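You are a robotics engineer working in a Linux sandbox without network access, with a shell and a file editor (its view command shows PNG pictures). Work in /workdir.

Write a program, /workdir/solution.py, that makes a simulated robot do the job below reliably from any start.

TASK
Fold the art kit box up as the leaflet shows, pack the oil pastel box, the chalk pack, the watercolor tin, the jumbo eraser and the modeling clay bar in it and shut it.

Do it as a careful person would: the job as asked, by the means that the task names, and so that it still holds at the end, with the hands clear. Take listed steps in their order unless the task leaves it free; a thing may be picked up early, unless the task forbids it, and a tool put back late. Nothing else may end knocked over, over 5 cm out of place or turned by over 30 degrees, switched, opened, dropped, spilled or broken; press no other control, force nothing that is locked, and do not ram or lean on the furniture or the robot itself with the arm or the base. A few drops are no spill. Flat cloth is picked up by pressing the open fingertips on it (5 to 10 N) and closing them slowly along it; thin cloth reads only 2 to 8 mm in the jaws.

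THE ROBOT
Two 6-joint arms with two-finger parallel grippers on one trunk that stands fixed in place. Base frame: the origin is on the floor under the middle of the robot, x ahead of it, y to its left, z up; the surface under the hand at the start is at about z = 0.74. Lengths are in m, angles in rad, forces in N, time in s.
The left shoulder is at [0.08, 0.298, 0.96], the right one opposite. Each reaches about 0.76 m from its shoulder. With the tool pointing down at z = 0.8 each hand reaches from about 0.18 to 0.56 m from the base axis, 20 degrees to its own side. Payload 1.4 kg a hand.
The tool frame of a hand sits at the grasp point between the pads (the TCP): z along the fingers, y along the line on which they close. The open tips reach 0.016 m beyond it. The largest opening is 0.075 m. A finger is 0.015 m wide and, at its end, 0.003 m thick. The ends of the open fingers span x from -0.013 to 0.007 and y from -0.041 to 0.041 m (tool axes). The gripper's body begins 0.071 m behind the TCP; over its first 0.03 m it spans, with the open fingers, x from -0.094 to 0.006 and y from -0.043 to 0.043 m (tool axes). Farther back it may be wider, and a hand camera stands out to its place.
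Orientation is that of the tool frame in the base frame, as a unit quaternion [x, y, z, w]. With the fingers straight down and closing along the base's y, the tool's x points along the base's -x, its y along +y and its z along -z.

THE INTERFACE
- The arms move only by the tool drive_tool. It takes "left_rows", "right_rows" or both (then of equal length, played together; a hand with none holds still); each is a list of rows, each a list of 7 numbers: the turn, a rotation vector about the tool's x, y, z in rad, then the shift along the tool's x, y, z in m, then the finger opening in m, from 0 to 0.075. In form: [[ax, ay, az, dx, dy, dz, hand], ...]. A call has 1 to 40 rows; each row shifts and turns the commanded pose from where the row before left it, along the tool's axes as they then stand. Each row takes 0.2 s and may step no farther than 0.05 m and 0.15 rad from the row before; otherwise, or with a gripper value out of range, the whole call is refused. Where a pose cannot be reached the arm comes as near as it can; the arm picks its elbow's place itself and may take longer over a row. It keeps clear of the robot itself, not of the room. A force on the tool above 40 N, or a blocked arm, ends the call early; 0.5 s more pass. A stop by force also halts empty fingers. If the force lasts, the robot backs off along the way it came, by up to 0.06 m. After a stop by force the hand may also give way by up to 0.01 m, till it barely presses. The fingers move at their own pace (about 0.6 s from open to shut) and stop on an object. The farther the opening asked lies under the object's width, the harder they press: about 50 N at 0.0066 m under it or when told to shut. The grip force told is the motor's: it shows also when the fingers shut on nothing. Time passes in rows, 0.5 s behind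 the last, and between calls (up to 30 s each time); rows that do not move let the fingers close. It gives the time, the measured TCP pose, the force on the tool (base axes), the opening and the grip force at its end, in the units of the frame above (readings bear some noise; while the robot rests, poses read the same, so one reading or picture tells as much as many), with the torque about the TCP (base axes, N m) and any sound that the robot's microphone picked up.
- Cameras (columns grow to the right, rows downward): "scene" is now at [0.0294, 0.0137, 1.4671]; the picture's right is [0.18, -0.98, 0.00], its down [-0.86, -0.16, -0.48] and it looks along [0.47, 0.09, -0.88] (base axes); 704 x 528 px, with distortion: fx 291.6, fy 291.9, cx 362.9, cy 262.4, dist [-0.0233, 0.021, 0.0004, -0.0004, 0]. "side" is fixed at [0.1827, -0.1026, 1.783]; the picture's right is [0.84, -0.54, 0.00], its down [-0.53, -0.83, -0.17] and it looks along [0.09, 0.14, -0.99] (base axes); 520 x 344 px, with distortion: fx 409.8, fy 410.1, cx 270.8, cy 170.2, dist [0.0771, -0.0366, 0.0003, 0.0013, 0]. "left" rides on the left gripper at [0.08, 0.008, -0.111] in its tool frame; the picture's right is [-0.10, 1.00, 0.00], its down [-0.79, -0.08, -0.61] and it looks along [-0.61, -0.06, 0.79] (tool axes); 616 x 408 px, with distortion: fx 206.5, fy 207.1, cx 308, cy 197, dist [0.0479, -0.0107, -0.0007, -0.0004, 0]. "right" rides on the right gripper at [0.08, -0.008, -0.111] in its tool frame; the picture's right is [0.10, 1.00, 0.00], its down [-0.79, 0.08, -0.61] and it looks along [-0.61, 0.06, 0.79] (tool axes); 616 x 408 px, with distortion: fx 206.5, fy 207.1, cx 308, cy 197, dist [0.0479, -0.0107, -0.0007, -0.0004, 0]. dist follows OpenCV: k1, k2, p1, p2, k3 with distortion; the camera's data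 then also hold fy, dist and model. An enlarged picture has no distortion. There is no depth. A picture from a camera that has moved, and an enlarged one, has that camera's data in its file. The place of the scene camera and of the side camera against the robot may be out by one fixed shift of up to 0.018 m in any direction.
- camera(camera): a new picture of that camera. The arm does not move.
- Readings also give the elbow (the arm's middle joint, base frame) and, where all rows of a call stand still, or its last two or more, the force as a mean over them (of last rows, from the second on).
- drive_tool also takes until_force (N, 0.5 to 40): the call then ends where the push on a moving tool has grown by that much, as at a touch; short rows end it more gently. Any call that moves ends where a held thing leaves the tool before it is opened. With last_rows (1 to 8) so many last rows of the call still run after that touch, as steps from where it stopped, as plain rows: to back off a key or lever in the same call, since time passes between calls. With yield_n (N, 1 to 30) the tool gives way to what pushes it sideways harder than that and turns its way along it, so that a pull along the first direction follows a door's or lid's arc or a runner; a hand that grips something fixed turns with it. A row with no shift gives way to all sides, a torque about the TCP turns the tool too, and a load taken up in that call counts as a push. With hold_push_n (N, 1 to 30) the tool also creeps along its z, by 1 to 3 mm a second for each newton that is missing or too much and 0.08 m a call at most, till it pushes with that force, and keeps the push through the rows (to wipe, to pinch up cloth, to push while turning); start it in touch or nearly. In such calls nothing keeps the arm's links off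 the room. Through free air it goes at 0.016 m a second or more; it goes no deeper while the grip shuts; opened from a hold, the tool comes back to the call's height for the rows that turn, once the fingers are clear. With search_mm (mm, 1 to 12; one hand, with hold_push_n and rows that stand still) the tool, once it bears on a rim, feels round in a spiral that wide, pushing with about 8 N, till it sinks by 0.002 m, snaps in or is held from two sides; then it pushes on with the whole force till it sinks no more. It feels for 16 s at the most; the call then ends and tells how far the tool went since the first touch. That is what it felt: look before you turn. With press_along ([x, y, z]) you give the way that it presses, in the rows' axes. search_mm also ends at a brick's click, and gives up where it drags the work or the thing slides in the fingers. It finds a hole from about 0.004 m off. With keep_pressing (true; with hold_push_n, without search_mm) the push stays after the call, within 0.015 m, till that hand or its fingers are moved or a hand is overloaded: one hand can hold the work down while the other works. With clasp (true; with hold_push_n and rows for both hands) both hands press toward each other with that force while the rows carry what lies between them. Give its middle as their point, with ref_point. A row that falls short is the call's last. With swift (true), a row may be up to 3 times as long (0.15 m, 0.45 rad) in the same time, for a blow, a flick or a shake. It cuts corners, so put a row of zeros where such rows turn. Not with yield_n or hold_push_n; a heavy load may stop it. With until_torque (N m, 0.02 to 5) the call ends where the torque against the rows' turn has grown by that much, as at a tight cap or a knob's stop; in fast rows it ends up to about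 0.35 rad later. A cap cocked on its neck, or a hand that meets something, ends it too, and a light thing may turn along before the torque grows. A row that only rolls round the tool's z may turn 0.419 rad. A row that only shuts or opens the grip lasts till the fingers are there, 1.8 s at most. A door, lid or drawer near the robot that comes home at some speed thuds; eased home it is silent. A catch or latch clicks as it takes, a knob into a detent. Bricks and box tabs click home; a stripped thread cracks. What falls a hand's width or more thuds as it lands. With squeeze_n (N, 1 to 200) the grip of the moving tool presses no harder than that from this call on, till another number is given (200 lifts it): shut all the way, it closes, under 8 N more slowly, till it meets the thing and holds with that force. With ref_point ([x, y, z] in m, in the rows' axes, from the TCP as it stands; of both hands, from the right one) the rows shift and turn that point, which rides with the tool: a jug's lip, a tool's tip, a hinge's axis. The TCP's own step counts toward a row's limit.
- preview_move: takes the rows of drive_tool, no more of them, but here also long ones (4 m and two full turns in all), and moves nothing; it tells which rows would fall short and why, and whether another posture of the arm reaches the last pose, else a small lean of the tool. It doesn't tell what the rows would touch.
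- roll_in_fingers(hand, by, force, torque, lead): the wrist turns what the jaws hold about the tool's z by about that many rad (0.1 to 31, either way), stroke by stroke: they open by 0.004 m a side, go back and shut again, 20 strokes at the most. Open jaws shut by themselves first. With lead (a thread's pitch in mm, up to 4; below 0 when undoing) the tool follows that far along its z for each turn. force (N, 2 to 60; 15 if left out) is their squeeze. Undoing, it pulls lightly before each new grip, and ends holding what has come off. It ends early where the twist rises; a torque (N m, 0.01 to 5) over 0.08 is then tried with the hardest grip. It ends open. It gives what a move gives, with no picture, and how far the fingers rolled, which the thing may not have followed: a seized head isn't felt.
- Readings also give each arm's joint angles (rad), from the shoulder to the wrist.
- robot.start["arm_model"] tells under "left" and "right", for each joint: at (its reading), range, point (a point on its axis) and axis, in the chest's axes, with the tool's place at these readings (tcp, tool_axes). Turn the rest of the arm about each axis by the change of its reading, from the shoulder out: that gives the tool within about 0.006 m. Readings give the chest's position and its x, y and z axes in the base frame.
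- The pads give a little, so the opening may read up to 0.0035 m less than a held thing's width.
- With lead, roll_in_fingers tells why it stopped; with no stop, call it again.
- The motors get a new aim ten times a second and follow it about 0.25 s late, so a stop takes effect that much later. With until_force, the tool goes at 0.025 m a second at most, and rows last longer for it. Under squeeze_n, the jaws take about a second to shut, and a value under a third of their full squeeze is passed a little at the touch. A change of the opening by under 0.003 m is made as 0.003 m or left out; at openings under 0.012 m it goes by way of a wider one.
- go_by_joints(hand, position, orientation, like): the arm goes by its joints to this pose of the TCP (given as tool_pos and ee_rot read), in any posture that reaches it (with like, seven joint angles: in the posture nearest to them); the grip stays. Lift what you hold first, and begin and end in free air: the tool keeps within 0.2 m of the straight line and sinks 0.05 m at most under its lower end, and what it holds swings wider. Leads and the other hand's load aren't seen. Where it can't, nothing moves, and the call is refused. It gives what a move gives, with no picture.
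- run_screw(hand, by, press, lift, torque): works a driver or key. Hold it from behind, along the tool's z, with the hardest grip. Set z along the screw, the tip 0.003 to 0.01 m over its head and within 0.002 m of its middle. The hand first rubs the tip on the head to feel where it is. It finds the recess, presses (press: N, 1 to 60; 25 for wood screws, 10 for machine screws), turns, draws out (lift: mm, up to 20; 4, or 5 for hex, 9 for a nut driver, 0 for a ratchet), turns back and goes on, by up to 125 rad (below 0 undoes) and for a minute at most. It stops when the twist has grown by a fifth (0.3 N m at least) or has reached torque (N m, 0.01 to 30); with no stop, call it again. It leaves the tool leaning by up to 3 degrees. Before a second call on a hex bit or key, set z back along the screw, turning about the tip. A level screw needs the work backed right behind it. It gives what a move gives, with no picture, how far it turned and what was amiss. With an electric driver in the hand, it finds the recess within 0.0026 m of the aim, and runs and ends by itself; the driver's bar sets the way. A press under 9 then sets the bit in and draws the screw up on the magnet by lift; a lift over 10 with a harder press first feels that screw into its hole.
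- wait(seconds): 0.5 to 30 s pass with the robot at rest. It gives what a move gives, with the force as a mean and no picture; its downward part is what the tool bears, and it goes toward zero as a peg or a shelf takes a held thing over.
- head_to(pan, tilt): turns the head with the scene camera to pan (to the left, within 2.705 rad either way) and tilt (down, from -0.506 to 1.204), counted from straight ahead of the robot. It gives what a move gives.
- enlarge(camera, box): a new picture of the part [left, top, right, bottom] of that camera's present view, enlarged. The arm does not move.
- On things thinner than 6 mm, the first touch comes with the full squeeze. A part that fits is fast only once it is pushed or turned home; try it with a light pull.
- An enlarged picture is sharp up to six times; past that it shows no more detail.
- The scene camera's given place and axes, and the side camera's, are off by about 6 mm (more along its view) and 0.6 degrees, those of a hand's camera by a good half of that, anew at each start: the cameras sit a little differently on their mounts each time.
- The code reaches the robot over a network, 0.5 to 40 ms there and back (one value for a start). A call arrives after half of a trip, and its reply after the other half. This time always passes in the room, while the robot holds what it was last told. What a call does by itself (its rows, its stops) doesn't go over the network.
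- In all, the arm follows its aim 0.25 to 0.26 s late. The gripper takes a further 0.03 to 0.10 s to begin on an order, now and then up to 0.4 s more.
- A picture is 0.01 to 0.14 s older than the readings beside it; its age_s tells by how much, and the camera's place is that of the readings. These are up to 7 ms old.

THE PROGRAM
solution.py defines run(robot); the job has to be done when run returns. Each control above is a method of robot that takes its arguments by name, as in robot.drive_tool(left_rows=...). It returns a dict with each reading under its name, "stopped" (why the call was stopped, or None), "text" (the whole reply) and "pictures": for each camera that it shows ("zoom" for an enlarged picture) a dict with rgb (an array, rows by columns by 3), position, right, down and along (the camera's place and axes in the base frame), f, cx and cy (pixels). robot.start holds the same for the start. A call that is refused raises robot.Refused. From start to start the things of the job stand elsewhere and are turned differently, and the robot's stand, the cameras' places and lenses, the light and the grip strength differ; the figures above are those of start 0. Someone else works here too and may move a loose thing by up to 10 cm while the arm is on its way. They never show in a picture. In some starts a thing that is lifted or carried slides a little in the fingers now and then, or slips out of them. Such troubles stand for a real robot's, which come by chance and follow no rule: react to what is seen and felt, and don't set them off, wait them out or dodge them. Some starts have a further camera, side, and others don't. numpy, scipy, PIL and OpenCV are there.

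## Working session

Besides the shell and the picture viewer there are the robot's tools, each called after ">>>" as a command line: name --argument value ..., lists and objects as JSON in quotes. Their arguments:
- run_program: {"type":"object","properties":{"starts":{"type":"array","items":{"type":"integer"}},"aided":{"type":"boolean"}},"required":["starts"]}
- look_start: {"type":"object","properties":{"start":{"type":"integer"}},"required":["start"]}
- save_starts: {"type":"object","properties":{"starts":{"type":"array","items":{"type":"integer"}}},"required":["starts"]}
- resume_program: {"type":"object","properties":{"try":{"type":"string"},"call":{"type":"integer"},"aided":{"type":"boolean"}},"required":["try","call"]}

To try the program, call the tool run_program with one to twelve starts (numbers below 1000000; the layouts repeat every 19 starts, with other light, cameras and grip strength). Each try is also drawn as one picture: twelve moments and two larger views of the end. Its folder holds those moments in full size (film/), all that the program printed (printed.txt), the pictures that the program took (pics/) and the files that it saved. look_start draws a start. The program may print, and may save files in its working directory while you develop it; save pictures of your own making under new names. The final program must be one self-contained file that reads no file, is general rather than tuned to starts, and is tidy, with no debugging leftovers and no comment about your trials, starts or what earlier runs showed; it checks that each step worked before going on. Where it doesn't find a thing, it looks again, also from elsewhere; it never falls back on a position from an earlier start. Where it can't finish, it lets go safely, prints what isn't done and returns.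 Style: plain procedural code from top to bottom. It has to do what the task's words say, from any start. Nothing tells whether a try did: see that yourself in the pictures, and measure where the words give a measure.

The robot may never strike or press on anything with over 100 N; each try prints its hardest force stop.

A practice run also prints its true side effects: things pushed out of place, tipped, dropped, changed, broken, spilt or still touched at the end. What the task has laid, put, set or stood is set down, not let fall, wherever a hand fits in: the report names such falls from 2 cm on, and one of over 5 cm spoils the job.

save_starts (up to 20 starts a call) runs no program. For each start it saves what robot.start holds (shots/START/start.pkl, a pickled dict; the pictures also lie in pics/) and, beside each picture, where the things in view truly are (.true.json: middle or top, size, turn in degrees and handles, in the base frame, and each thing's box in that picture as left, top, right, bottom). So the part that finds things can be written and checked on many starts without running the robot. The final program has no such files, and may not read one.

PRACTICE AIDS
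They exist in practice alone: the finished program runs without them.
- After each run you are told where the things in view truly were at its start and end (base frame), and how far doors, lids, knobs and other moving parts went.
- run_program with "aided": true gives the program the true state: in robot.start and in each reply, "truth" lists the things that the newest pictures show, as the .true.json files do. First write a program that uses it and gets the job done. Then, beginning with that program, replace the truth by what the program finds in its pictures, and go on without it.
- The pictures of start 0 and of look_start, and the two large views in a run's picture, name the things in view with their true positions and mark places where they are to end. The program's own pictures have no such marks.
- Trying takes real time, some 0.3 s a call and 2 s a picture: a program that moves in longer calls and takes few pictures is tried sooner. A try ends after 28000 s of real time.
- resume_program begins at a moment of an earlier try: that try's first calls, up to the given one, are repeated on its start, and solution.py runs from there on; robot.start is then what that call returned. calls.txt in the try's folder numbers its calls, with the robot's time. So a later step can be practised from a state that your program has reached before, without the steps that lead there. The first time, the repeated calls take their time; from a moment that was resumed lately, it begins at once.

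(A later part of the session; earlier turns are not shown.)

```bash
cd /workdir; cat src/f_pack.py src/g_main.py src/z_dev.py src/x8.py; cat dev/o.sh dev/oo.sh dev/at.py dev/ld.py; cat /tmp/sub.py; cat /tmp/t20.py
```

```text
# ---------------------------------------------------------------- sliding things over the table

def drag(spots, shift, push):
    """Press the shut fingers on one of these spots and draw what lies under them along by `shift` (box frame)."""
    ways, cloud = [], box_cloud(S['angles'])
    for hand in HANDS:
        options = holds(hand, spots, -push * Z, cloud)
        for k in range(0, len(options['cost']), len(options['cost']) // 120 + 1):
            spot, R = options['spot'][k] + S['floor'][hand] * Z, options['R'][k]
            pull = push * (0.4 * unit(shift) - Z)
            ways.append((options['cost'][k], hand, dict(
                near=[stop(spot + 14 * Z, R)], land=[stop(spot + z * Z, R) for z in (9, 6.5, 4, 1.5, -1)],
                pull=[stop(spot, R, force=-push * Z), stop(spot, R, force=pull), stop(spot + shift, R, force=pull)],
                leave=[stop(spot + shift, R, force=-push * Z), stop(spot + shift, R), stop(spot + shift + 15 * Z, R)])))
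    _, hand, way, _ = reachable(ways)[0]
    print('plan drag', hand, ints(in_box(carry(way['near'][0]['T'], TIP))), ints(shift), (S['box'][:3, :3].T @ way['near'][0]['T'][:3, [0, 2]]).T.round(2).tolist())
    travel({hand: way['near'][0], OTHER[hand]: parked(OTHER[hand])})
    move(hand, *way['land'], *way['pull'], *way['leave'], step=8); st('dragged', [hand])


def carry_box(goal):
    """Take the box by a side wall and slide it to this place."""
    shifts = [between(S['box'], goal, t) @ np.linalg.inv(S['box']) for t in np.linspace(0, 1.08, 6)]

    def stops(hand, side, along, v, slant):
        point = on_panel(side, ((SIDE_U + 29) * (1 if side == 'far' else -1), v)) + S['floor'][hand] * Z
        grip = stop(point, axes(swing(slant, -Z, -along), swing(slant, along, -Z)))
        way = [dict(grip, T=shift @ grip['T']) for shift in shifts]
        return dict(near=[raised(grip, 45, 40)], take=[raised(grip, 0, 40)] + [grip] * 4, slide=way,
                    leave=[raised(way[-1], 0, 30)] * 3 + [raised(way[-1], 45, 30)])

    def with_lid(cost, hand, stops, c):
        ends = np.array([c[0, 1], carry(np.linalg.inv(shifts[-1]), c[0, -2])])
        return cost + 200 * max(0.015 - (lid.query(ends)[0] - RADII).min(), 0)

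    lid = box_cloud(S['angles'], names=('lid', 'flap', 'far wing', 'near wing'))
    ways = reachable([(abs(slant - 10) / 20 + abs(v) / 40, hand, stops(hand, side, along, v, slant))
                      for side in ('far', 'near') if S['angles'][side] > 70 for hand in HANDS
                      for along in (V, -V) for v in (-20, 0, 20) for slant in (-10, 0, 10, 20, 30)])
    _, hand, way, _ = min(ways, key=lambda way: with_lid(*way))
    print('plan carry', hand, ints(in_box(carry(way['near'][0]['T'], TIP))))
    travel({hand: way['near'][0], OTHER[hand]: parked(OTHER[hand])})
    move(hand, *way['take'], *way['slide'], *way['leave'], step=15); st('left')


def has_wall():
    return max(S['angles']['far'], S['angles']['near']) > 70


def move_box(goal):
    if has_wall():
        carry_box(goal)
    else:
        drag([(u, v, CARD, np.hypot(u, v + 70) / 80) for u in (-40, 0) for v in (-70, -30, 10)], in_box(goal[:3, 3]), 8)
    S['box'] = goal


def place_costs(places, best):
    """How unfit these places (x, y, degrees) are for the box: off the best one, or too near the other things."""
    boxes = pose(turn(2, np.radians(places[:, 2])), places * [1, 1, 0] + TABLE * Z)
    rim = carry(frames_for(angle_row())[RIM_PANEL], RIM)[::3]
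    points = carry(boxes[:, None], rim / 1000)
    costs = np.linalg.norm((places - best) / [0.025, 0.04, 10], axis=1) + 200 * np.maximum(0.015 - leaflet_gap(points).min(1), 0)
    if S['supplies']:
        mat = np.concatenate([carry(T, grid(span(0.07, 0.02), span(0.02, 0.02), [0])) for T in S['supplies'].values()])
        gaps = cKDTree(mat[:, :2]).query(points[:, rim[:, 2] < 40, :2], distance_upper_bound=0.05)[0].min(1)
        costs += 200 * np.maximum((0.03 if S['angles']['top'] < 25 else 0.015) - gaps, 0)
    return boxes, costs


def best_plan(planner, names, best):
    """The plan for folding one of these creases, and the place where the box should lie for it."""
    here = S['box']
    now = np.array([*here[:2, 3], np.degrees(np.arctan2(here[1, 0], here[0, 0]))])
    places = np.r_[[now], grid(np.arange(max(0.33, S['first x'] - 0.09), 0.47, 0.0125), np.arange(-0.26, -0.06, 0.02),
                               np.arange(-36, 13, 4.) if has_wall() else now[2:])]
    boxes, costs = place_costs(places, best)
    costs[1:] += (1.5 if has_wall() else 5) + whim(len(costs) - 1) - S['failures']
    found, tried = (np.inf,), []
    for k in np.argsort(costs):
        if costs[k] + 1.5 > found[0] or len(tried) >= (10 if found[0] < np.inf else 40):
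            break
        if k == 0 or all(np.abs((places[k] - other) / [0.02, 0.03, 7]).max() > 1 for other in tried):
            tried.append(places[k])
            S['box'] = boxes[k]
            for name in names:
                with suppress(Trouble):
                    plan = planner(name)
                    found = min(found, (costs[k] + plan['cost'], plan, boxes[k] if k else None), key=lambda f: f[0])
                    if plan['cost'] < 2.5:
                        break
    S['box'] = here
    if len(found) == 1:
        raise NoPosture('no posture found')
    return found[1:]


# ---------------------------------------------------------------- packing

MAT = 5.0
# Length, width and height; hue and its leeway; range of saturation; the squeeze that it takes; its place and way in the box.
SUPPLIES = {
    'chalk pack': dict(size=(85, 44, 21), hue=(130, 45), saturation=(0.12, 1), squeeze=12, slot=(38, -15), way=U),
    'watercolor tin': dict(size=(100, 40, 17), hue=(222, 22), saturation=(0.24, 1), squeeze=12, slot=(36, 38), way=U),
    'modeling clay bar': dict(size=(75, 28, 20), hue=(32, 24), saturation=(0.42, 1), squeeze=6, slot=(22, -62), way=U),
    'oil pastel box': dict(size=(90, 50, 18), hue=(288, 48), saturation=(0.15, 1), squeeze=12, slot=(-58, -28), way=V),
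    'jumbo eraser': dict(size=(62, 26, 18), hue=(352, 30), saturation=(0.1, 0.66), squeeze=6, slot=(-56, 45), way=U)}


def likeness(view, name):
    """How much each pixel looks like a thing's colour, or like white print or glare on it."""
    def disc(mm):
        return cv2.getStructuringElement(cv2.MORPH_ELLIPSE, (int(mm * view['scale']) | 1,) * 2)

    hue, saturation, value = cv2.split(cv2.cvtColor(view['rgb'].astype(np.float32), cv2.COLOR_RGB2HSV))
    (middle, leeway), (least, most) = SUPPLIES[name]['hue'], SUPPLIES[name]['saturation']
    like = np.prod(np.clip([3 - 3 * np.abs((hue - middle + 180) % 360 - 180) / leeway, (saturation - least) / 0.1,
                            (most - saturation) / 0.1 + 1, (saturation * value - 12) / 12], 0, 1), 0)
    like = cv2.morphologyEx(like, cv2.MORPH_OPEN, disc(1.5))
    pale = np.clip((value * (1 - saturation) - 150) / 60, 0, 0.7)
    return cv2.morphologyEx(np.maximum(like, np.minimum(pale, cv2.dilate(like, disc(12)))), cv2.MORPH_CLOSE, disc(15))


def spot_supply(view, name, around, reach):
    """The pose (x along its length) of this thing near a point of the room, or None: a patch of its colour
    and shape, with white print on it and nothing gaudy around it."""
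    half = np.array(SUPPLIES[name]['size']) / 2000
    origin = pose(np.eye(3), [*around[:2], TABLE + MAT / 1000 + half[2]])
    like, white, gaudy = likeness(view, name), view['rgb'].min(2).astype(float), np.ptp(view['rgb'], axis=2).astype(float)
    sharp = cv2.GaussianBlur(like, (0, 0), 1.2 * view['scale'])
    ends, sides = (grid([-1, 1], [-0.7, -0.25, 0.25, 0.7])[:, k] for k in ([0, 1], [1, 0]))

    def ring(mm, level):
        return np.c_[np.r_[ends, sides] * half[:2] + mm / 1000 * np.trunc(np.r_[ends, sides]), np.full(16, level * half[2])]

    def seen(image, rows, *points):
        spots = pixels(view, carry(slid(origin, rows)[:, None], np.concatenate(points)), view['eye'])
        return np.where(((spots > 0) & (spots < image.shape[::-1])).all(-1), sample(image, spots), 0.4)

    def fit(rows):
        like = seen(sharp, rows, ring(-9, 1), ring(-2.5, 1), ring(2.5, 1), ring(2.5, -1)).reshape(-1, 4, 4, 4)
        steps = like[:, :2].mean((1, 3)) - like[:, 2:].min(1).mean(2)
        return (steps.mean(1) + np.minimum(steps.min(1), 0.5)) / 1.5

    places = span(1000 * reach, 5)
    rows = grid(places, places, [0])
    plan = seen(sharp, rows, [half * Z]).reshape(len(places), -1)
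    blobs = gaussian_filter(plan, 95 * half[0]) - 0.7 * gaussian_filter(plan, 190 * half[0])
    rows = rows[np.argsort(-(blobs * (blobs == maximum_filter(blobs, 7))).ravel())[:7]]
    for steps in (grid(span(12, 6), span(12, 6), span(84, 12)), *[k * grid(*[span(2, 1)] * 3) for k in (3, 2, 1)]):
        rows = np.array([best_of(row + steps, fit) for row in rows])
    lettering = np.diff(np.percentile(seen(white, rows, grid(span(0.8, 0.1), span(0.8, 0.2), [1]) * half), [30, 92], 1), axis=0)[0]
    beside = seen(gaudy, rows, ring(5, 1), ring(5, -1)).reshape(-1, 2, 4, 4).min(1).mean(2).max(1)
    merits = fit(rows) - np.maximum(50 - lettering, 0) / 150 - np.maximum(beside - 45, 0) / 100 - np.hypot(*rows.T[:2]) / 2500
    k = merits.argmax()
    S['fit'] = merits[k]; S['features'] = np.array([fit(rows)[k], lettering[k], 0, beside[k]])
    return slid(origin, rows[k]) if merits[k] > 0.55 else None


def find_supplies(names, elsewhere):
    """Look for these things with the head's camera and, if need be, with the left hand's from several sides."""
    def search(view, around, reach):
        for name in set(names) - set(found):
            T = spot_supply(view, name, S['supplies'][name][:3, 3] if name in S['supplies'] else around, reach)
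            found.update({} if T is None else {name: T})

    found, around = {}, np.array([0.42, 0.2, TABLE])
    search(take_view('scene', around + grid([-0.27, 0.3], [-0.45, 0.3], [0])), around, 0.32)
    if len(found) >= 2:
        around = np.median([T[:3, 3] for T in found.values()], 0)
    for x in (0.22, 0.4, 0.6) * elsewhere:
        if len(found) < len(names):
            area = grid([x - 0.06, x, x + 0.06], around[1] + span(0.1, 0.05), [TABLE])
            tips = grid([0.25, 0.33, 0.41, 0.49], [around[1], around[1] + 0.08], [TABLE + 0.15])
            travel({'left': view_stops('left', tips, area, 1)[0]})
            search(take_view('left', np.r_[area - 0.06 * (U + V), area + 0.06 * (U + V)]), area.mean(0), 0.2)
    S['supplies'].update(found)
    return found


def lies_in_box(name):
    length, width, _ = SUPPLIES[name]['size']
    corners = in_box(carry(S['supplies'][name], grid([-length, length], [-width, width], [0]) / 2000))
    return np.all(np.abs(corners[:, :2]) < [SIDE_U + 2, FRONT_V + 2])


def packing_stops(hand, name, middle, length, slot, slant, lean):
    """Take a thing (its middle's place under it, the way of its length) across its width and set it on its slot."""
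    width = SUPPLIES[name]['size'][1]

    def at(foot, along, w, up=0, leaning=0, press=0):
        down = swing(leaning, swing(slant, -Z, -along), np.cross(Z, along))
        low = 4 + abs(np.sin(np.radians(leaning))) * width / 2
        return stop(foot + (low + up + S['floor'][hand]) * Z, axes(down, swing(slant, along, -Z)), w, -press * Z)

    place, wide = np.array([*SUPPLIES[name]['slot'], CARD]), min(width + 22, 75)
    over = [at(middle, length, 0, 66), at(place, slot, 0, 66)]
    q = np.linspace(*[joints_for(hand, p['T']) for p in over], 12)[1:-1]
    across = [dict(over[0], T=pose(turn(2, np.arctan2(*T[1::-1, 1]) - np.arctan2(*over[0]['T'][1::-1, 1]))
                                   @ over[0]['T'][:3, :3], [*T[:2, 3], over[0]['T'][2, 3]])) for T in tool_at(hand, q)]
    return dict(near=[at(middle, length, 75, 45, lean)], down=[at(middle, length, wide, 30, lean), at(middle, length, wide, 0, lean)],
                grip=[at(middle, length, 0, 0, lean)], lift=[at(middle, length, 0, 15, lean), over[0]],
                across=across + over[1:], lower=[at(place, slot, 0, 8)], land=[at(place, slot, 0, -2), at(place, slot, 0, -2, press=2)],
                leave=[at(place, slot, width + 5, -1)] * 4 + [at(place, slot, width + 5, 25), at(place, slot, width + 5, 66)])


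def packing_way(name):
    """The hand and its way for packing a thing; an awkward one only when drawing the thing nearer has failed."""
    T = np.linalg.inv(S['box']) @ S['supplies'][name]
    middle = T[:3, 3] * [1000, 1000, 0] + MAT * Z
    leans = np.degrees(np.arcsin(span(10, 5) / SUPPLIES[name]['size'][1]))
    cost, hand, way, _ = reachable([(slant / 30 + abs(lean) / 5 + (hand == 'right'), hand,
                                     packing_stops(hand, name, middle, a * T[:3, 0], b * SUPPLIES[name]['way'], slant, lean))
                                    for hand in HANDS for a in (1, -1) for b in (1, -1) for slant in (0, 10, 20, 28)
                                    for lean in leans])[0]
    print('way', name, hand, round(cost, 1))
    if cost > 2.5 + 2 * S['failures']:
        raise NoPosture(f'the {name} is hard to reach')
    return hand, way


def pack(name):
    """Go over a thing, look at it closely, take it and set it in the box."""
    hand, way = packing_way(name)
    for _ in range(3):
        if distance(S['aim'][hand]['T'], way['near'][0]['T'])[0] > 0.01:
            travel({hand: way['near'][0], OTHER[hand]: parked(OTHER[hand])})
        before = S['supplies'][name]
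        T = spot_supply(take_view(hand, carry(before, grid([-0.08, 0.07], [-0.1, 0.1], [0]))), name, before[:3, 3], 0.13)
        if T is None and name not in S['missed']:
            S['missed'].add(name)
            raise Trouble(f'the {name} is not where it was')
        if T is None:
            break
        S['supplies'][name] = T
        print('seen', name, ints(1000 * (T - before)[:2, 3]), item_error(name))
        hand, way = packing_way(name)
        if np.all(np.array(distance(S['aim'][hand]['T'], way['near'][0]['T'])) < [0.02, 0.25]):
            break
    print('plan', name, hand, (S['box'][:3, :3].T @ way['land'][0]['T'][:3, [0, 2]]).T.round(2).tolist())
    move(hand, *way['near'], *way['down'], step=10); st('down', [hand])
    move(hand, *way['grip'], rest=7, squeeze_n=SUPPLIES[name]['squeeze']); st('grip', [hand])
    if abs(1000 * S['reading'][hand + '_gripper_width'] - SUPPLIES[name]['size'][1]) > 10:
        raise Trouble(f'no hold on the {name}')
    move(hand, *way['lift'], *way['across'], *way['lower'], holding=True, step=20); st('over', [hand])
    move(hand, *way['land'], holding=True, step=3); st('land', [hand])
    if S['reading'][hand + '_gripper_width'] < 0.012:
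        raise Trouble(f'the {name} has slipped out')
    move(hand, *way['leave'], step=12, squeeze_n=200)
    S['supplies'][name] = S['box'] @ pose(axes(Z, SUPPLIES[name]['way']), np.array([*SUPPLIES[name]['slot'], CARD]) / 1000)
    S['packed'].add(name)


def draw_in(name):
    """Draw a thing that lies too far off, or too near the stand, toward the middle of the left hand's reach."""
< truncated lines 258-261 >
...* way), d) for d in (0, 0.25)],
         np.clip(1300 * abs(T[0, 3] - 0.4) - 150, 60, 140) * way, 6)


# ---------------------------------------------------------------- the job

FOLDING_PLACE, PACKING_PLACE = (0.405, -0.1, -8), (0.42, -0.08, -26)      # where the arms reach best: x, y, degrees


def fold(least, planner, place, action=make_stroke):
    """Work on these creases till each is seen to keep its least angle."""
    for _ in range(6 + 3 * len(least)):
        names = [name for name in least if S['angles'][name] < least[name]]
        if not names:
            return
        before, moved, expected, goal = S['angles'], ['back'] * int(S['angles']['back'] > 5), {}, None
        try:
            plan, goal = best_plan(planner, names, place)
            print('==', S['reading']['time'], names[0], 'move' if goal is not None else plan['after'])
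            if goal is None:
                moved = list(plan['after'])
                action(**plan)
                expected = plan['after']
            else:
                move_box(goal)
        except Trouble as trouble:
            print('trouble:', trouble)
            let_go()
        look(moved, expected)
        if any(S['angles'][name] > before[name] + 3 for name in moved):
            S['failures'] = 0
        elif goal is None:
            S['failures'] += 1
    if any(S['angles'][name] < least[name] for name in least):
        raise Trouble('could not fold: ' + ', '.join(least))


def pack_supplies():
    """Pack what is not yet in the box, the things within reach first, till all are seen inside."""
    for _ in range(12):
        seen = find_supplies(set(SUPPLIES) - S['packed'], True) | find_supplies(S['packed'], False)
        S['packed'] = S['packed'] - set(seen) | set(filter(lies_in_box, seen))
        loose = [name for name in SUPPLIES if name not in S['packed']]
        print('==', S['reading']['time'], 'loose', loose)
        if not loose:
            return
        before, out_of_reach = len(S['packed']), []
        try:
            for name in filter(seen.__contains__, sorted(loose, key=S['missed'].__contains__)):
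                try:
                    pack(name)
                except NoPosture:
                    out_of_reach.append(name)
            if out_of_reach:
                draw_in(min(out_of_reach, key=lambda name: abs(S['supplies'][name][0, 3] - 0.4)))
        except Trouble as trouble:
            print('trouble:', trouble)
            let_go()
        S['failures'] = 0 if len(S['packed']) > before else S['failures'] + 0.5
        look()
    raise Trouble('could not pack: ' + ', '.join(loose))


def job():
    if 'first x' not in S:
        calibrate()
        S['first x'] = S['box'][0, 3]
        find_supplies(SUPPLIES, False)
    for k, stage in enumerate((
        lambda: fold({'far': 76, 'near': 76}, plan_side, FOLDING_PLACE),
        lambda: fold({'far front': 55, 'near back': 55, 'near front': 55, 'far back': 55}, plan_ear, FOLDING_PLACE),
        lambda: fold({'inner': 80}, plan_front, FOLDING_PLACE),
        lambda: fold({'back': 13}, plan_back, FOLDING_PLACE),
        lambda: fold({'back': 34}, plan_back, PACKING_PLACE),
        lambda: fold({'far wing': 84, 'near wing': 84}, plan_wing, PACKING_PLACE),
        lambda: fold({'flap': 50}, plan_flap, PACKING_PLACE),
        pack_supplies,
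        lambda: fold({'lid': 80}, plan_shut, PACKING_PLACE, shut))):
        if k >= S.get('stage', 0):
            S['stage'] = k
            stage()

# ================================================================ DEV ONLY
import pickle, time, copy, base64, zlib
RESUME = None
np.set_printoptions(precision=3, suppress=True, linewidth=200)
LOG = []; _out = []
def print(*a):
    _out.append(' '.join(str(x) for x in a)); open('out.txt', 'w').write('\n'.join(_out) + '\n')
NAMES = {'left side': 'far', 'right side': 'near', 'left front ear': 'far front', 'right front ear': 'near front', 'left back ear': 'far back',
         'right back ear': 'near back', 'front wall': 'front', 'wall top': 'top', 'inner wall': 'inner', 'back wall': 'back', 'lid': 'lid',
         'left lid wing': 'far wing', 'right lid wing': 'near wing', 'lid flap': 'flap'}
TRUTH = {}; TRUE = {n: 0 for n in NAMES.values()}
def note(name, r, kw):
    for t in r.get('truth') or []:
        n = t['name'].replace('art kit box ', ''); TRUTH[n] = t
        if n in NAMES and not S.get('mock'): TRUE[NAMES[n]] = t['now']
    LOG.append(dict(name=name, kw=kw, told={h: T.copy() for h, T in S.get('told', {}).items()}, r={k: v for k, v in r.items() if k != 'pictures'}))
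    odd = [l for l in r.get('text', '').split('\n') if any(w in l for w in ('sound', 'click', 'thud', 'heard', 'out of reach', 'left the tool'))]
    if odd and name != 'start': print('   !', len(LOG) - 1, [l[:150] for l in odd])
_call = call
def snapshot(): return copy.deepcopy({k: v for k, v in S.items() if k not in ('robot', 'reading', 'scene', 'side', 'spy')})
def call(name, **kw):
    LOG[-1]['S'] = snapshot(); LOG[-1]['TRUE'] = dict(TRUE)
    r = _call(name, **kw); note(name, r, kw); return r
VIEWS = []
_take_view = take_view
def take_view(camera, points):
    v = _take_view(camera, points); r = LOG[-1]['r']
    VIEWS.append(dict({k: x for k, x in v.items() if k not in ('light', 'rgb')}, png=cv2.imencode('.png', v['rgb'])[1], log=len(LOG) - 1))
    return v
def true_box():
    if 'mockbox' in S: return S['mockbox']
    t = TRUTH['art kit box']; a = [np.radians(t['yaw'] - 180)]
    T = {t['name'].replace('art kit box ', ''): t for t in LOG[-1]['r'].get('truth') or []}
    if 'right side' in T: a.append(np.arctan2(-T['right side']['axis'][0], T['right side']['axis'][1]))
    if 'front wall' in T: a.append(np.arctan2(T['front wall']['axis'][1], T['front wall']['axis'][0]))
    return pose(turn(2, np.angle(np.exp(1j * np.array(a)).sum())), [*t['centre'][:2], 0.74])
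def true_look(cam='side'):
    call('camera', camera=cam); S['box'] = true_box(); S['angles'] = dict(TRUE)
def felt(h):
    q = joints_for(h, read_pose(h)); tau = STIFFNESS * (joints_for(h, S['told'][h]) - q - LAG * S['slip'][h])
    pts, ax, T = chain(h, q); J = np.cross(ax, carry(T, S['aim'][h]['at']) - pts); W = 1 / (STIFFNESS * LAG)
    return S['box'][:3, :3].T @ np.linalg.lstsq(J * W[:, None], tau * W, rcond=None)[0]
def ints(a): return '[' + ' '.join(f'{x:.0f}' for x in a) + ']'
def st(tag, hands=HANDS):
    r = S['reading']; s = f"{len(LOG)-1} {tag}"
    for h in hands:
        d = S['aim'][h]; c = in_box(carry(d['T'], d['at']))
        if np.abs(c[:2]).max() < 380 and c[2] < 180 or len(hands) == 1:
            s += f" |{h[0]} {ints(fingertip(h))} e{ints(fingertip(h) - c)} F{ints(felt(h))} w{r[h + '_gripper_width'] * 1000:.0f}"
    T = {t['name'].replace('art kit box ', ''): t for t in LOG[-1]['r'].get('truth') or []}; b = T.get('art kit box')
    if b and hands: s += f" |box {ints(in_box(b['centre']))} {b['yaw'] - 180:.0f} {b['tilt']}"
    seen = S.setdefault('seen', {}); ch = {n: a for n, a in TRUE.items() if abs(a - seen.get(n, 0)) > 0.9}; seen.update(ch)
    print(s, ' '.join(f"{n.replace(' ', '_')}={a:.0f}" for n, a in ch.items()))
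def bp():
    P = true_box(); return f"box {P[0,3]:.3f} {P[1,3]:.3f} {np.degrees(np.arctan2(P[1,0], P[0,0])):.0f} " + ' '.join(f"{n.replace(' ', '_')}={a:.0f}" for n, a in TRUE.items() if abs(a) > 0.9)
def resync(h):
    start_from_reading(h); C = S['told'][h]
    call('go_by_joints', hand=h, position=C[:3, 3].tolist(), orientation=Rotation.from_matrix(C[:3, :3]).as_quat().tolist(), like=np.insert(joints_for(h, C), 2, 0).tolist())
def dev_begin(robot):
    note('start', robot.start, {})
    if RESUME:
        state, true = pickle.loads(zlib.decompress(base64.b64decode(RESUME))); S.update(dict(failures=0, missed=set(), skew=dict.fromkeys(HANDS, np.eye(4)), dice=np.random.default_rng(0)) | state, robot=robot); TRUE.update(true); call('wait', seconds=0.5) if 0 else None
        S['reading'] = robot.start if 'left_tool_pos' in robot.start else robot.wait(seconds=0.5)
    else: begin(robot)
def project(p, P):
    d = np.asarray(P, float) - p['position']; z = d @ p['along']; x = d @ p['right'] / z; y = d @ p['down'] / z
    return np.stack([p['cx'] + p['f'] * x, p['cy'] + p.get('fy', p['f']) * y], -1)
def zoom(cam, P=(0, 0, 20), half=0.2):
    p = S.get(cam) if cam == 'side' or cam == 'scene' else None
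    p = S[cam] = p or call('camera', camera=cam)['pictures'][cam]; P = in_room(P); u, v = project(p, P)
    w = half * p['f'] / ((P - p['position']) @ p['along']); H, W = p['rgb'].shape[:2]; h = w * H / W
    u = np.clip(u, w, W - w); v = np.clip(v, h, H - h)
    return call('enlarge', camera=cam, box=[int(u - w), int(v - h), int(u + w), int(v + h)])
def run(robot):
    dev_begin(robot)
    try: main()
    except Trouble as e: print('TROUBLE', len(LOG) - 1, e)
    except Exception:
        import traceback; print('CRASH', traceback.format_exc()[-900:])
    save(); print('end t', S['reading']['time'])
    if TRUTH: print(bp(), where())
def where():
    return {n.split()[-2]: ints(np.array(t['centre'][:2]) * 1000) for n, t in TRUTH.items() if n in SUPPLIES or n in ('art kit box', 'supplies mat')}
def item_error(name):
    if name not in TRUTH: return ''
    t = TRUTH[name]; T = S['supplies'][name]; g = S['box'][:2, 3] - true_box()[:2, 3]
    return f"err {ints(1000 * (T[:2, 3] - t['centre'][:2] - g))} {(np.degrees(np.arctan2(T[1, 0], T[0, 0])) - t['yaw'] + 90) % 180 - 90:.0f}"
_look = look
def look(names=(), expected={}):
    t0 = time.time(); old = dict(S['angles']); oldbox = S['box']; n = len(VIEWS)
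    try: _look(names, expected)
    except Trouble:
        if not TRUTH: raise
        print('LOOK FAILED')
    LOOKS.append(dict(views=(n, len(VIEWS)), old=old, names=names, expected=expected, oldbox=oldbox, box=S['box'], angles=dict(S['angles']), true=dict(TRUE), truebox=true_box() if TRUTH else None, gauge=S.get('gauge')))
    B = S['box']; s = f"look {len(LOOKS) - 1} @{len(LOG) - 1} m{S['match']:.2f} {B[0,3]:.3f} {B[1,3]:.3f} {np.degrees(np.arctan2(B[1,0], B[0,0])):.0f} "
    s += ' '.join(f"{n.replace(' ', '_')}={a:.0f}" + (f"({TRUE[n]:.0f})" if TRUTH else '') for n, a in S['angles'].items() if n != 'floor' and (abs(a - old[n]) > 5 or n in expected or TRUTH and abs(a - TRUE[n]) > 5))
    if TRUTH:
        d = np.linalg.inv(S['gauge'] @ true_box()) @ B; s += f" | err {ints(d[:2, 3] * 1000)} {np.degrees(d[1, 0]):.1f}"
        if CRUTCH:
            bad = {n: a for n, a in TRUE.items() if abs(a - S['angles'][n]) > CRUTCH}; S['angles'].update(bad)
            if bad or np.abs(d[:2, 3]).max() > 0.008: s += ' CRUTCH'; S['box'] = S['gauge'] @ true_box()
    print(s)
LOOKS = []; CRUTCH = 0
_calibrate = calibrate
def calibrate():
    _calibrate(); x = S['dev']; print('calibrated t', S['reading']['time'], 'scene', x[3:9].round(1), 'leaflet', S['leaflet'][:2, 3], round(S['leaflet width'], 2), round(np.degrees(S['leaflet'][1, 0])))
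    if TRUTH:
        S['gauge'] = S['box'] @ np.linalg.inv(true_box()); print(where(), 'gauge', ints(1000 * (S['box'] - true_box())[:2, 3]))
_find = find_supplies
def find_supplies(names, elsewhere):
    found = _find(names, elsewhere); print('found', len(LOG) - 1, {n.split()[-2]: ints(1000 * T[:2, 3]) + item_error(n) for n, T in found.items()}, 'missing', set(names) - set(found)); return found
def save():
    LOG[-1]['S'] = snapshot(); LOG[-1]['TRUE'] = dict(TRUE)
    for n, x in (('log', LOG), ('views', VIEWS), ('looks', LOOKS)): pickle.dump(x, open(n + '.pkl', 'wb'))
CRUTCH = 0
def main():
    job()
    call('wait', seconds=30); look(('back',))
#!/bin/bash
cd /workdir; d=$(ls -dt runs/*|head -1); echo $d; cut -c1-${1:-230} $d/out.txt
#!/bin/bash
# oo.sh N: the outputs of the last N runs, in short
cd /workdir; for d in $(ls -dt runs/*|head -$1); do echo $d $(ls -l --time-style=full-iso $d/out.txt | awk '{print substr($7,1,8)}'); cut -c1-${3:-220} $d/out.txt | grep -v "${2:-^$}"; done
"""call number in calls.txt for a log index"""
import sys, pickle
d=sys.argv[1]; L=pickle.load(open(d+'/log.pkl','rb')); C=[l.split() for l in open(d+'/calls.txt') if l[0].isdigit() or l.strip()[0].isdigit()]
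C=[c for c in C if c[-1]!='preview_move']; off=len(C)-len(L)
for i in sys.argv[2:]: print('log',i,L[int(i)]['name'],L[int(i)]['r'].get('time'),'-> call',C[int(i)+off])
# load the src files with a start-9 calibration, for offline planning
import sys, numpy as np
exec(''.join(open(f'/workdir/src/{n}.py').read() for n in ('a_arm', 'b_box', 'c_move', 'd_see', 'e_fold', 'f_pack', 'g_main')))
np.set_printoptions(precision=2, suppress=True, linewidth=200)
def ints(a): return '[' + ' '.join(f'{x:.0f}' for x in a) + ']'
S['offset'] = {h: np.zeros(6) for h in HANDS}
S['sag'] = {h: np.radians([0, 0.1, 0.1, 0.5, 0, 0]) for h in HANDS}
S['packed'] = set(); S['supplies'] = {}; S['leaflet'] = pose(np.eye(3), [0.9, 0, 0.74]); S['leaflet width'] = 0.4
S['failures'] = 0; S['dice'] = np.random.default_rng(0)
S['floor'] = {'left': 0, 'right': 0}
def place(x, y, a): S['box'] = pose(turn(2, np.radians(a)), [x, y, 0.74])
DONE = {'far': 90, 'near': 90, 'far front': 90, 'near front': 90, 'far back': 83, 'near back': 83, 'front': 90, 'top': 82, 'inner': 98}
S['angles'] = {n: 0 for n in PANELS} | DONE
import pickle, time, copy, glob
def load_views(d):
    V = pickle.load(open(d + '/views.pkl', 'rb'))
    for v in V:
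        v['rgb'] = cv2.imdecode(v['png'], 1); v['light'] = np.log(v['rgb'].mean(2, dtype=np.float32) + 20)
    return V
def load_log(d): return pickle.load(open(d + '/log.pkl', 'rb'))
def drawn(v, box, row, eye, w=None):
    fr = frames_for(row); seen = np.flatnonzero(np.any(rim_in_sight(box, fr, eye, np.arange(len(RIM))), 0)); sp, ways = rim_pixels(v, box, fr, eye, seen)
    c = contrast(v, sp, ways, 2); ok = in_picture(v, sp); im = cv2.resize(v['rgb'], None, fx=2, fy=2, interpolation=cv2.INTER_CUBIC)
    for p, k in zip(sp[ok], c[ok]): cv2.circle(im, (int(p[0] * 2), int(p[1] * 2)), 2, (0, 255, 0) if k > 0.3 else (255, 0, 0), -1)
    return im
sys.path.insert(0, '/workdir/dev'); from viz import montage
def sub(f,a,b,n=1):
    s=open('/workdir/src/'+f).read(); assert s.count(a)>=1,(f,a); s=s.replace(a,b) if n==0 else s.replace(a,b,n); open('/workdir/src/'+f,'w').write(s)
exec(open('/workdir/dev/ld.py').read())
d,i=sys.argv[1],int(sys.argv[2]); L=load_log(d); W=load_views(d); K=pickle.load(open(d+'/looks.pkl','rb')); k=K[i]
vs=W[k['views'][0]:k['views'][0]+3]; S.update(L[vs[0]['log']-1]['S']); print(k['views'],k['names'],k['expected'],S['skew']['left'][:3,3],S['skew']['right'][:3,3])
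S['box']=k['oldbox']; S['angles']=k['old']|k['expected']; S.update(locate(vs,k['names'],24,8)); print(S['match'],{n:(round(a),round(k['true'].get(n,0))) for n,a in S['angles'].items()})
B=k['gauge']@k['truebox']; print(ints(1000*(np.linalg.inv(B)@S['box'])[:2,3]))
ims=[drawn(v,S['box'],angle_row(),v['eye']@S['skew'].get(v['camera'],np.eye(4))) for v in vs]
montage(ims,'/tmp/m.png',cols=2,w=750)
```

```bash
cd /workdir; ls runs | tail -20; ls runs/094_start18; cat dev/looks.py; cat /tmp/reg.sh; cat dev/viz.py | head -80
```

```text
083_start24
083_start9
084_start9
085_start9
086_start9
087_start9
088_start9
089_start9
090_start9
091_start9
092_start18
092_start4
093_start15
093_start18
093_start4
093_start6
094_start10
094_start12
094_start18
094_start9
calls.txt
film
film.png
log.pkl
looks.pkl
out.txt
pics
printed.txt
solution.py
views.pkl
"""replay the looks of some runs offline"""
exec(open('/workdir/dev/ld.py').read())
import os
quiet=os.environ.get('Q'); tot=0; nbad=0; ms=[]
for d in sys.argv[1:]:
    d,_,sel=d.partition(':'); L=load_log(d); W=load_views(d); K=pickle.load(open(d+'/looks.pkl','rb')); S.update(L[-1]['S']); S['skew']=dict.fromkeys(HANDS,np.eye(4)); print(d)
    prev=None
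    for i,k in enumerate(K):
        if sel and i not in eval(sel) or k['truebox'] is None: continue
        e=dict(k['expected']); names=k.get('names') or list(e)
        for s in ('far','near'):
            if e.get(s)==86: e|={s+' front':-28,s+' back':-28}
        old=k['old']|{n:K[i-1]['true'][n] for n in CREASES if i and abs(k['old'][n]-K[i-1]['true'][n])>7}
        S['box']=k['oldbox']; S['angles']=old|e
        if e.get('inner')==97: e|=dict.fromkeys(('far','near','far front','near front'),90); S['angles']|=e; names=list(e)
        t=time.time(); S.update(locate(W[k['views'][0]:k['views'][0]+3],names,24,8)); T=k['true']; tot+=time.time()-t
        d_=np.linalg.inv(k['gauge']@k['truebox'])@S['box']; ms.append(S['match'])
        bad=[n for n in CREASES if abs(S['angles'][n]-T[n])>6]; nbad+=len(bad)
        if bad or not quiet or S['match']<0.78 or np.abs(d_[:2,3]).max()>0.003: print(i,f"m{S['match']:.2f} {time.time()-t:.1f}s",' '.join(f"{n.replace(' ','_')}={a:.0f}({T[n]:.0f})" for n,a in S['angles'].items() if n!='floor' and (n in e and not quiet or n in bad)),'err',ints(d_[:2,3]*1000),round(np.degrees(d_[1,0]),1))
print('n',len(ms),'bad',nbad,'time',round(tot),'match',np.percentile(ms,[0,10,50]))
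cd /workdir; export OMP_NUM_THREADS=1; Q=1 python3 dev/looks.py runs/083_start9 "runs/084_start9:[0,1]" runs/086_start9 runs/087_start9 runs/083_start24 > /tmp/o1.txt 2>&1 & Q=1 python3 dev/looks.py "runs/088_start9:range(6)" "runs/089_start9:range(9)" "runs/091_start9:range(1,11)" > /tmp/o2.txt 2>&1; wait; cat /tmp/o1.txt /tmp/o2.txt
import json, numpy as np, cv2, pickle, glob
from PIL import Image
def load(path):
    p=json.load(open(path.replace('.png','.json')))
    for k in ['position','right','down','along']: p[k]=np.array(p[k],float)
    p['rgb']=np.array(Image.open(path).convert('RGB'))
    return p
def project(p,P):
    d=np.asarray(P,float)-p['position']
    z=d@p['along']; x=d@p['right']/z; y=d@p['down']/z
    if 'dist' in p:
        k1,k2,p1,p2,k3=p['dist']; r2=x*x+y*y; s=1+k1*r2+k2*r2*r2+k3*r2**3
        x,y=x*s+2*p1*x*y+p2*(r2+2*x*x), y*s+p1*(r2+2*y*y)+2*p2*x*y
    return np.stack([p['cx']+p['f']*x,p['cy']+p.get('fy',p['f'])*y],-1)
def montage(paths,out,cols=3,w=None,labels=None):
    ims=[Image.open(q).convert('RGB') if isinstance(q,str) else Image.fromarray(q) for q in paths]
    if w: ims=[im.resize((w,int(im.height*w/im.width)),Image.LANCZOS) for im in ims]
    W=max(i.width for i in ims); H=max(i.height for i in ims)
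    M=Image.new('RGB',(W*cols,H*((len(ims)+cols-1)//cols)))
    from PIL import ImageDraw
    for j,im in enumerate(ims):
        d=ImageDraw.Draw(im); t=labels[j] if labels else (paths[j].split('/')[-1] if isinstance(paths[j],str) else '')
        d.rectangle([0,0,7*len(t),12],fill='black'); d.text((2,0),t,fill='yellow')
        M.paste(im,((j%cols)*W,(j//cols)*H))
    M.save(out)
```

```bash
cd /workdir; for d in runs/093_* runs/094_*; do echo $d; ls -l --time-style=full-iso $d/solution.py $d/out.txt $d/log.pkl $d/film.png $d/calls.txt | awk '{print "   ", substr($7,1,8), $9}' | tr '\n' ' '; echo; ls $d/pics | wc -l; ls -l --time-style=full-iso $d/pics | sed -n '2p;$p' | awk '{print "   ", substr($7,1,8), $9}'; tail -n 2 $d/calls.txt | cut -c1-100; done; nproc; ps aux | head -20
```

```text
runs/093_start15
    00:00:00 runs/093_start15/calls.txt     00:00:00 runs/093_start15/film.png     05:00:15 runs/093_start15/log.pkl     05:00:15 runs/093_start15/out.txt     04:47:28 runs/093_start15/solution.py 
268
    00:00:00 000_left.json
    00:00:00 362_zoom.png
324 436.1 s enlarge
325 436.1 s enlarge
runs/093_start18
    00:00:00 runs/093_start18/calls.txt     00:00:00 runs/093_start18/film.png     05:00:01 runs/093_start18/log.pkl     05:00:01 runs/093_start18/out.txt     04:47:22 runs/093_start18/solution.py 
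272
    00:00:00 000_left.json
    00:00:00 355_zoom.png
318 439.6 s enlarge
319 439.6 s enlarge
runs/093_start4
    00:00:00 runs/093_start4/calls.txt     00:00:00 runs/093_start4/film.png     04:59:44 runs/093_start4/log.pkl     04:59:44 runs/093_start4/out.txt     04:47:28 runs/093_start4/solution.py 
204
    00:00:00 000_left.json
    00:00:00 272_zoom.png
236 375.6 s enlarge
237 375.9 s enlarge
runs/093_start6
    00:00:00 runs/093_start6/calls.txt     00:00:00 runs/093_start6/film.png     04:56:01 runs/093_start6/log.pkl     04:56:01 runs/093_start6/out.txt     04:47:23 runs/093_start6/solution.py 
110
    00:00:00 000_left.json
    00:00:00 207_zoom.png
177 300.3 s enlarge
178 300.4 s enlarge
runs/094_start10
    00:00:00 runs/094_start10/calls.txt     00:00:00 runs/094_start10/film.png     05:28:52 runs/094_start10/log.pkl     05:28:52 runs/094_start10/out.txt     05:11:24 runs/094_start10/solution.py 
134
    00:00:00 000_left.json
    00:00:00 255_zoom.png
218 451.9 s enlarge
219 451.9 s enlarge
runs/094_start12
    00:00:00 runs/094_start12/calls.txt     00:00:00 runs/094_start12/film.png     05:17:52 runs/094_start12/log.pkl     05:17:52 runs/094_start12/out.txt     05:11:23 runs/094_start12/solution.py 
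70
    00:00:00 000_left.json
    00:00:00 124_zoom.png
150 216.3 s preview_move
151 216.4 s preview_move
runs/094_start18
    00:00:00 runs/094_start18/calls.txt     00:00:00 runs/094_start18/film.png     06:14:04 runs/094_start18/log.pkl     06:14:05 runs/094_start18/out.txt     05:11:23 runs/094_start18/solution.py 
326
    00:00:00 000_left.json
    00:00:00 884_zoom.png
827 1358.5 s enlarge
828 1358.6 s enlarge
runs/094_start9
    00:00:00 runs/094_start9/calls.txt     00:00:00 runs/094_start9/film.png     06:03:14 runs/094_start9/log.pkl     06:03:14 runs/094_start9/out.txt     05:11:22 runs/094_start9/solution.py 
248
    00:00:00 000_left.json
    00:00:00 515_zoom.png
466 978.3 s enlarge
467 978.4 s enlarge
2
USER       PID %CPU %MEM    VSZ   RSS TTY      STAT START   TIME COMMAND
root         1  0.2  0.3  66976 14360 ?        S<Ll Dec26   1:54 /process_api --firecracker-init --addr 0.0.0.0:2024 --max-ws-buffer-size 32768 --block-local-connections --log-vsock-port 5002 --control-vsock-port 5001 --listen-vsock-port 2024 --tcp-readiness-only --auth-required
root         2  0.0  0.0      0     0 ?        S    Dec26   0:00 [kthreadd]
root         3  0.0  0.0      0     0 ?        S    Dec26   0:00 [pool_workqueue_release]
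root         4  0.0  0.0      0     0 ?        I<   Dec26   0:00 [kworker/R-rcu_gp]
root         5  0.0  0.0      0     0 ?        I<   Dec26   0:00 [kworker/R-sync_wq]
root         6  0.0  0.0      0     0 ?        I<   Dec26   0:00 [kworker/R-kvfree_rcu_reclaim]
root         7  0.0  0.0      0     0 ?        I<   Dec26   0:00 [kworker/R-slub_flushwq]
root         8  0.0  0.0      0     0 ?        I<   Dec26   0:00 [kworker/R-netns]
root        10  0.0  0.0      0     0 ?        I<   Dec26   0:00 [kworker/0:0H-kblockd]
root        13  0.0  0.0      0     0 ?        I<   Dec26   0:00 [kworker/R-mm_percpu_wq]
root        14  0.0  0.0      0     0 ?        S    Dec26   0:00 [ksoftirqd/0]
root        15  0.0  0.0      0     0 ?        I    Dec26   0:03 [rcu_preempt]
root        16  0.0  0.0      0     0 ?        S    Dec26   0:00 [rcu_exp_par_gp_kthread_worker/0]
root        17  0.0  0.0      0     0 ?        S    Dec26   0:00 [rcu_exp_gp_kthread_worker]
root        18  0.0  0.0      0     0 ?        S    Dec26   0:00 [migration/0]
root        19  0.0  0.0      0     0 ?        I<   Dec26   0:00 [kworker/R-vmap_drain]
root        20  0.0  0.0      0     0 ?        I<   Dec26   0:00 [kworker/R-vmap_drain_helpers]
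root        21  0.0  0.0      0     0 ?        S    Dec26   0:00 [cpuhp/0]
root        22  0.0  0.0      0     0 ?        S    Dec26   0:00 [cpuhp/1]
```

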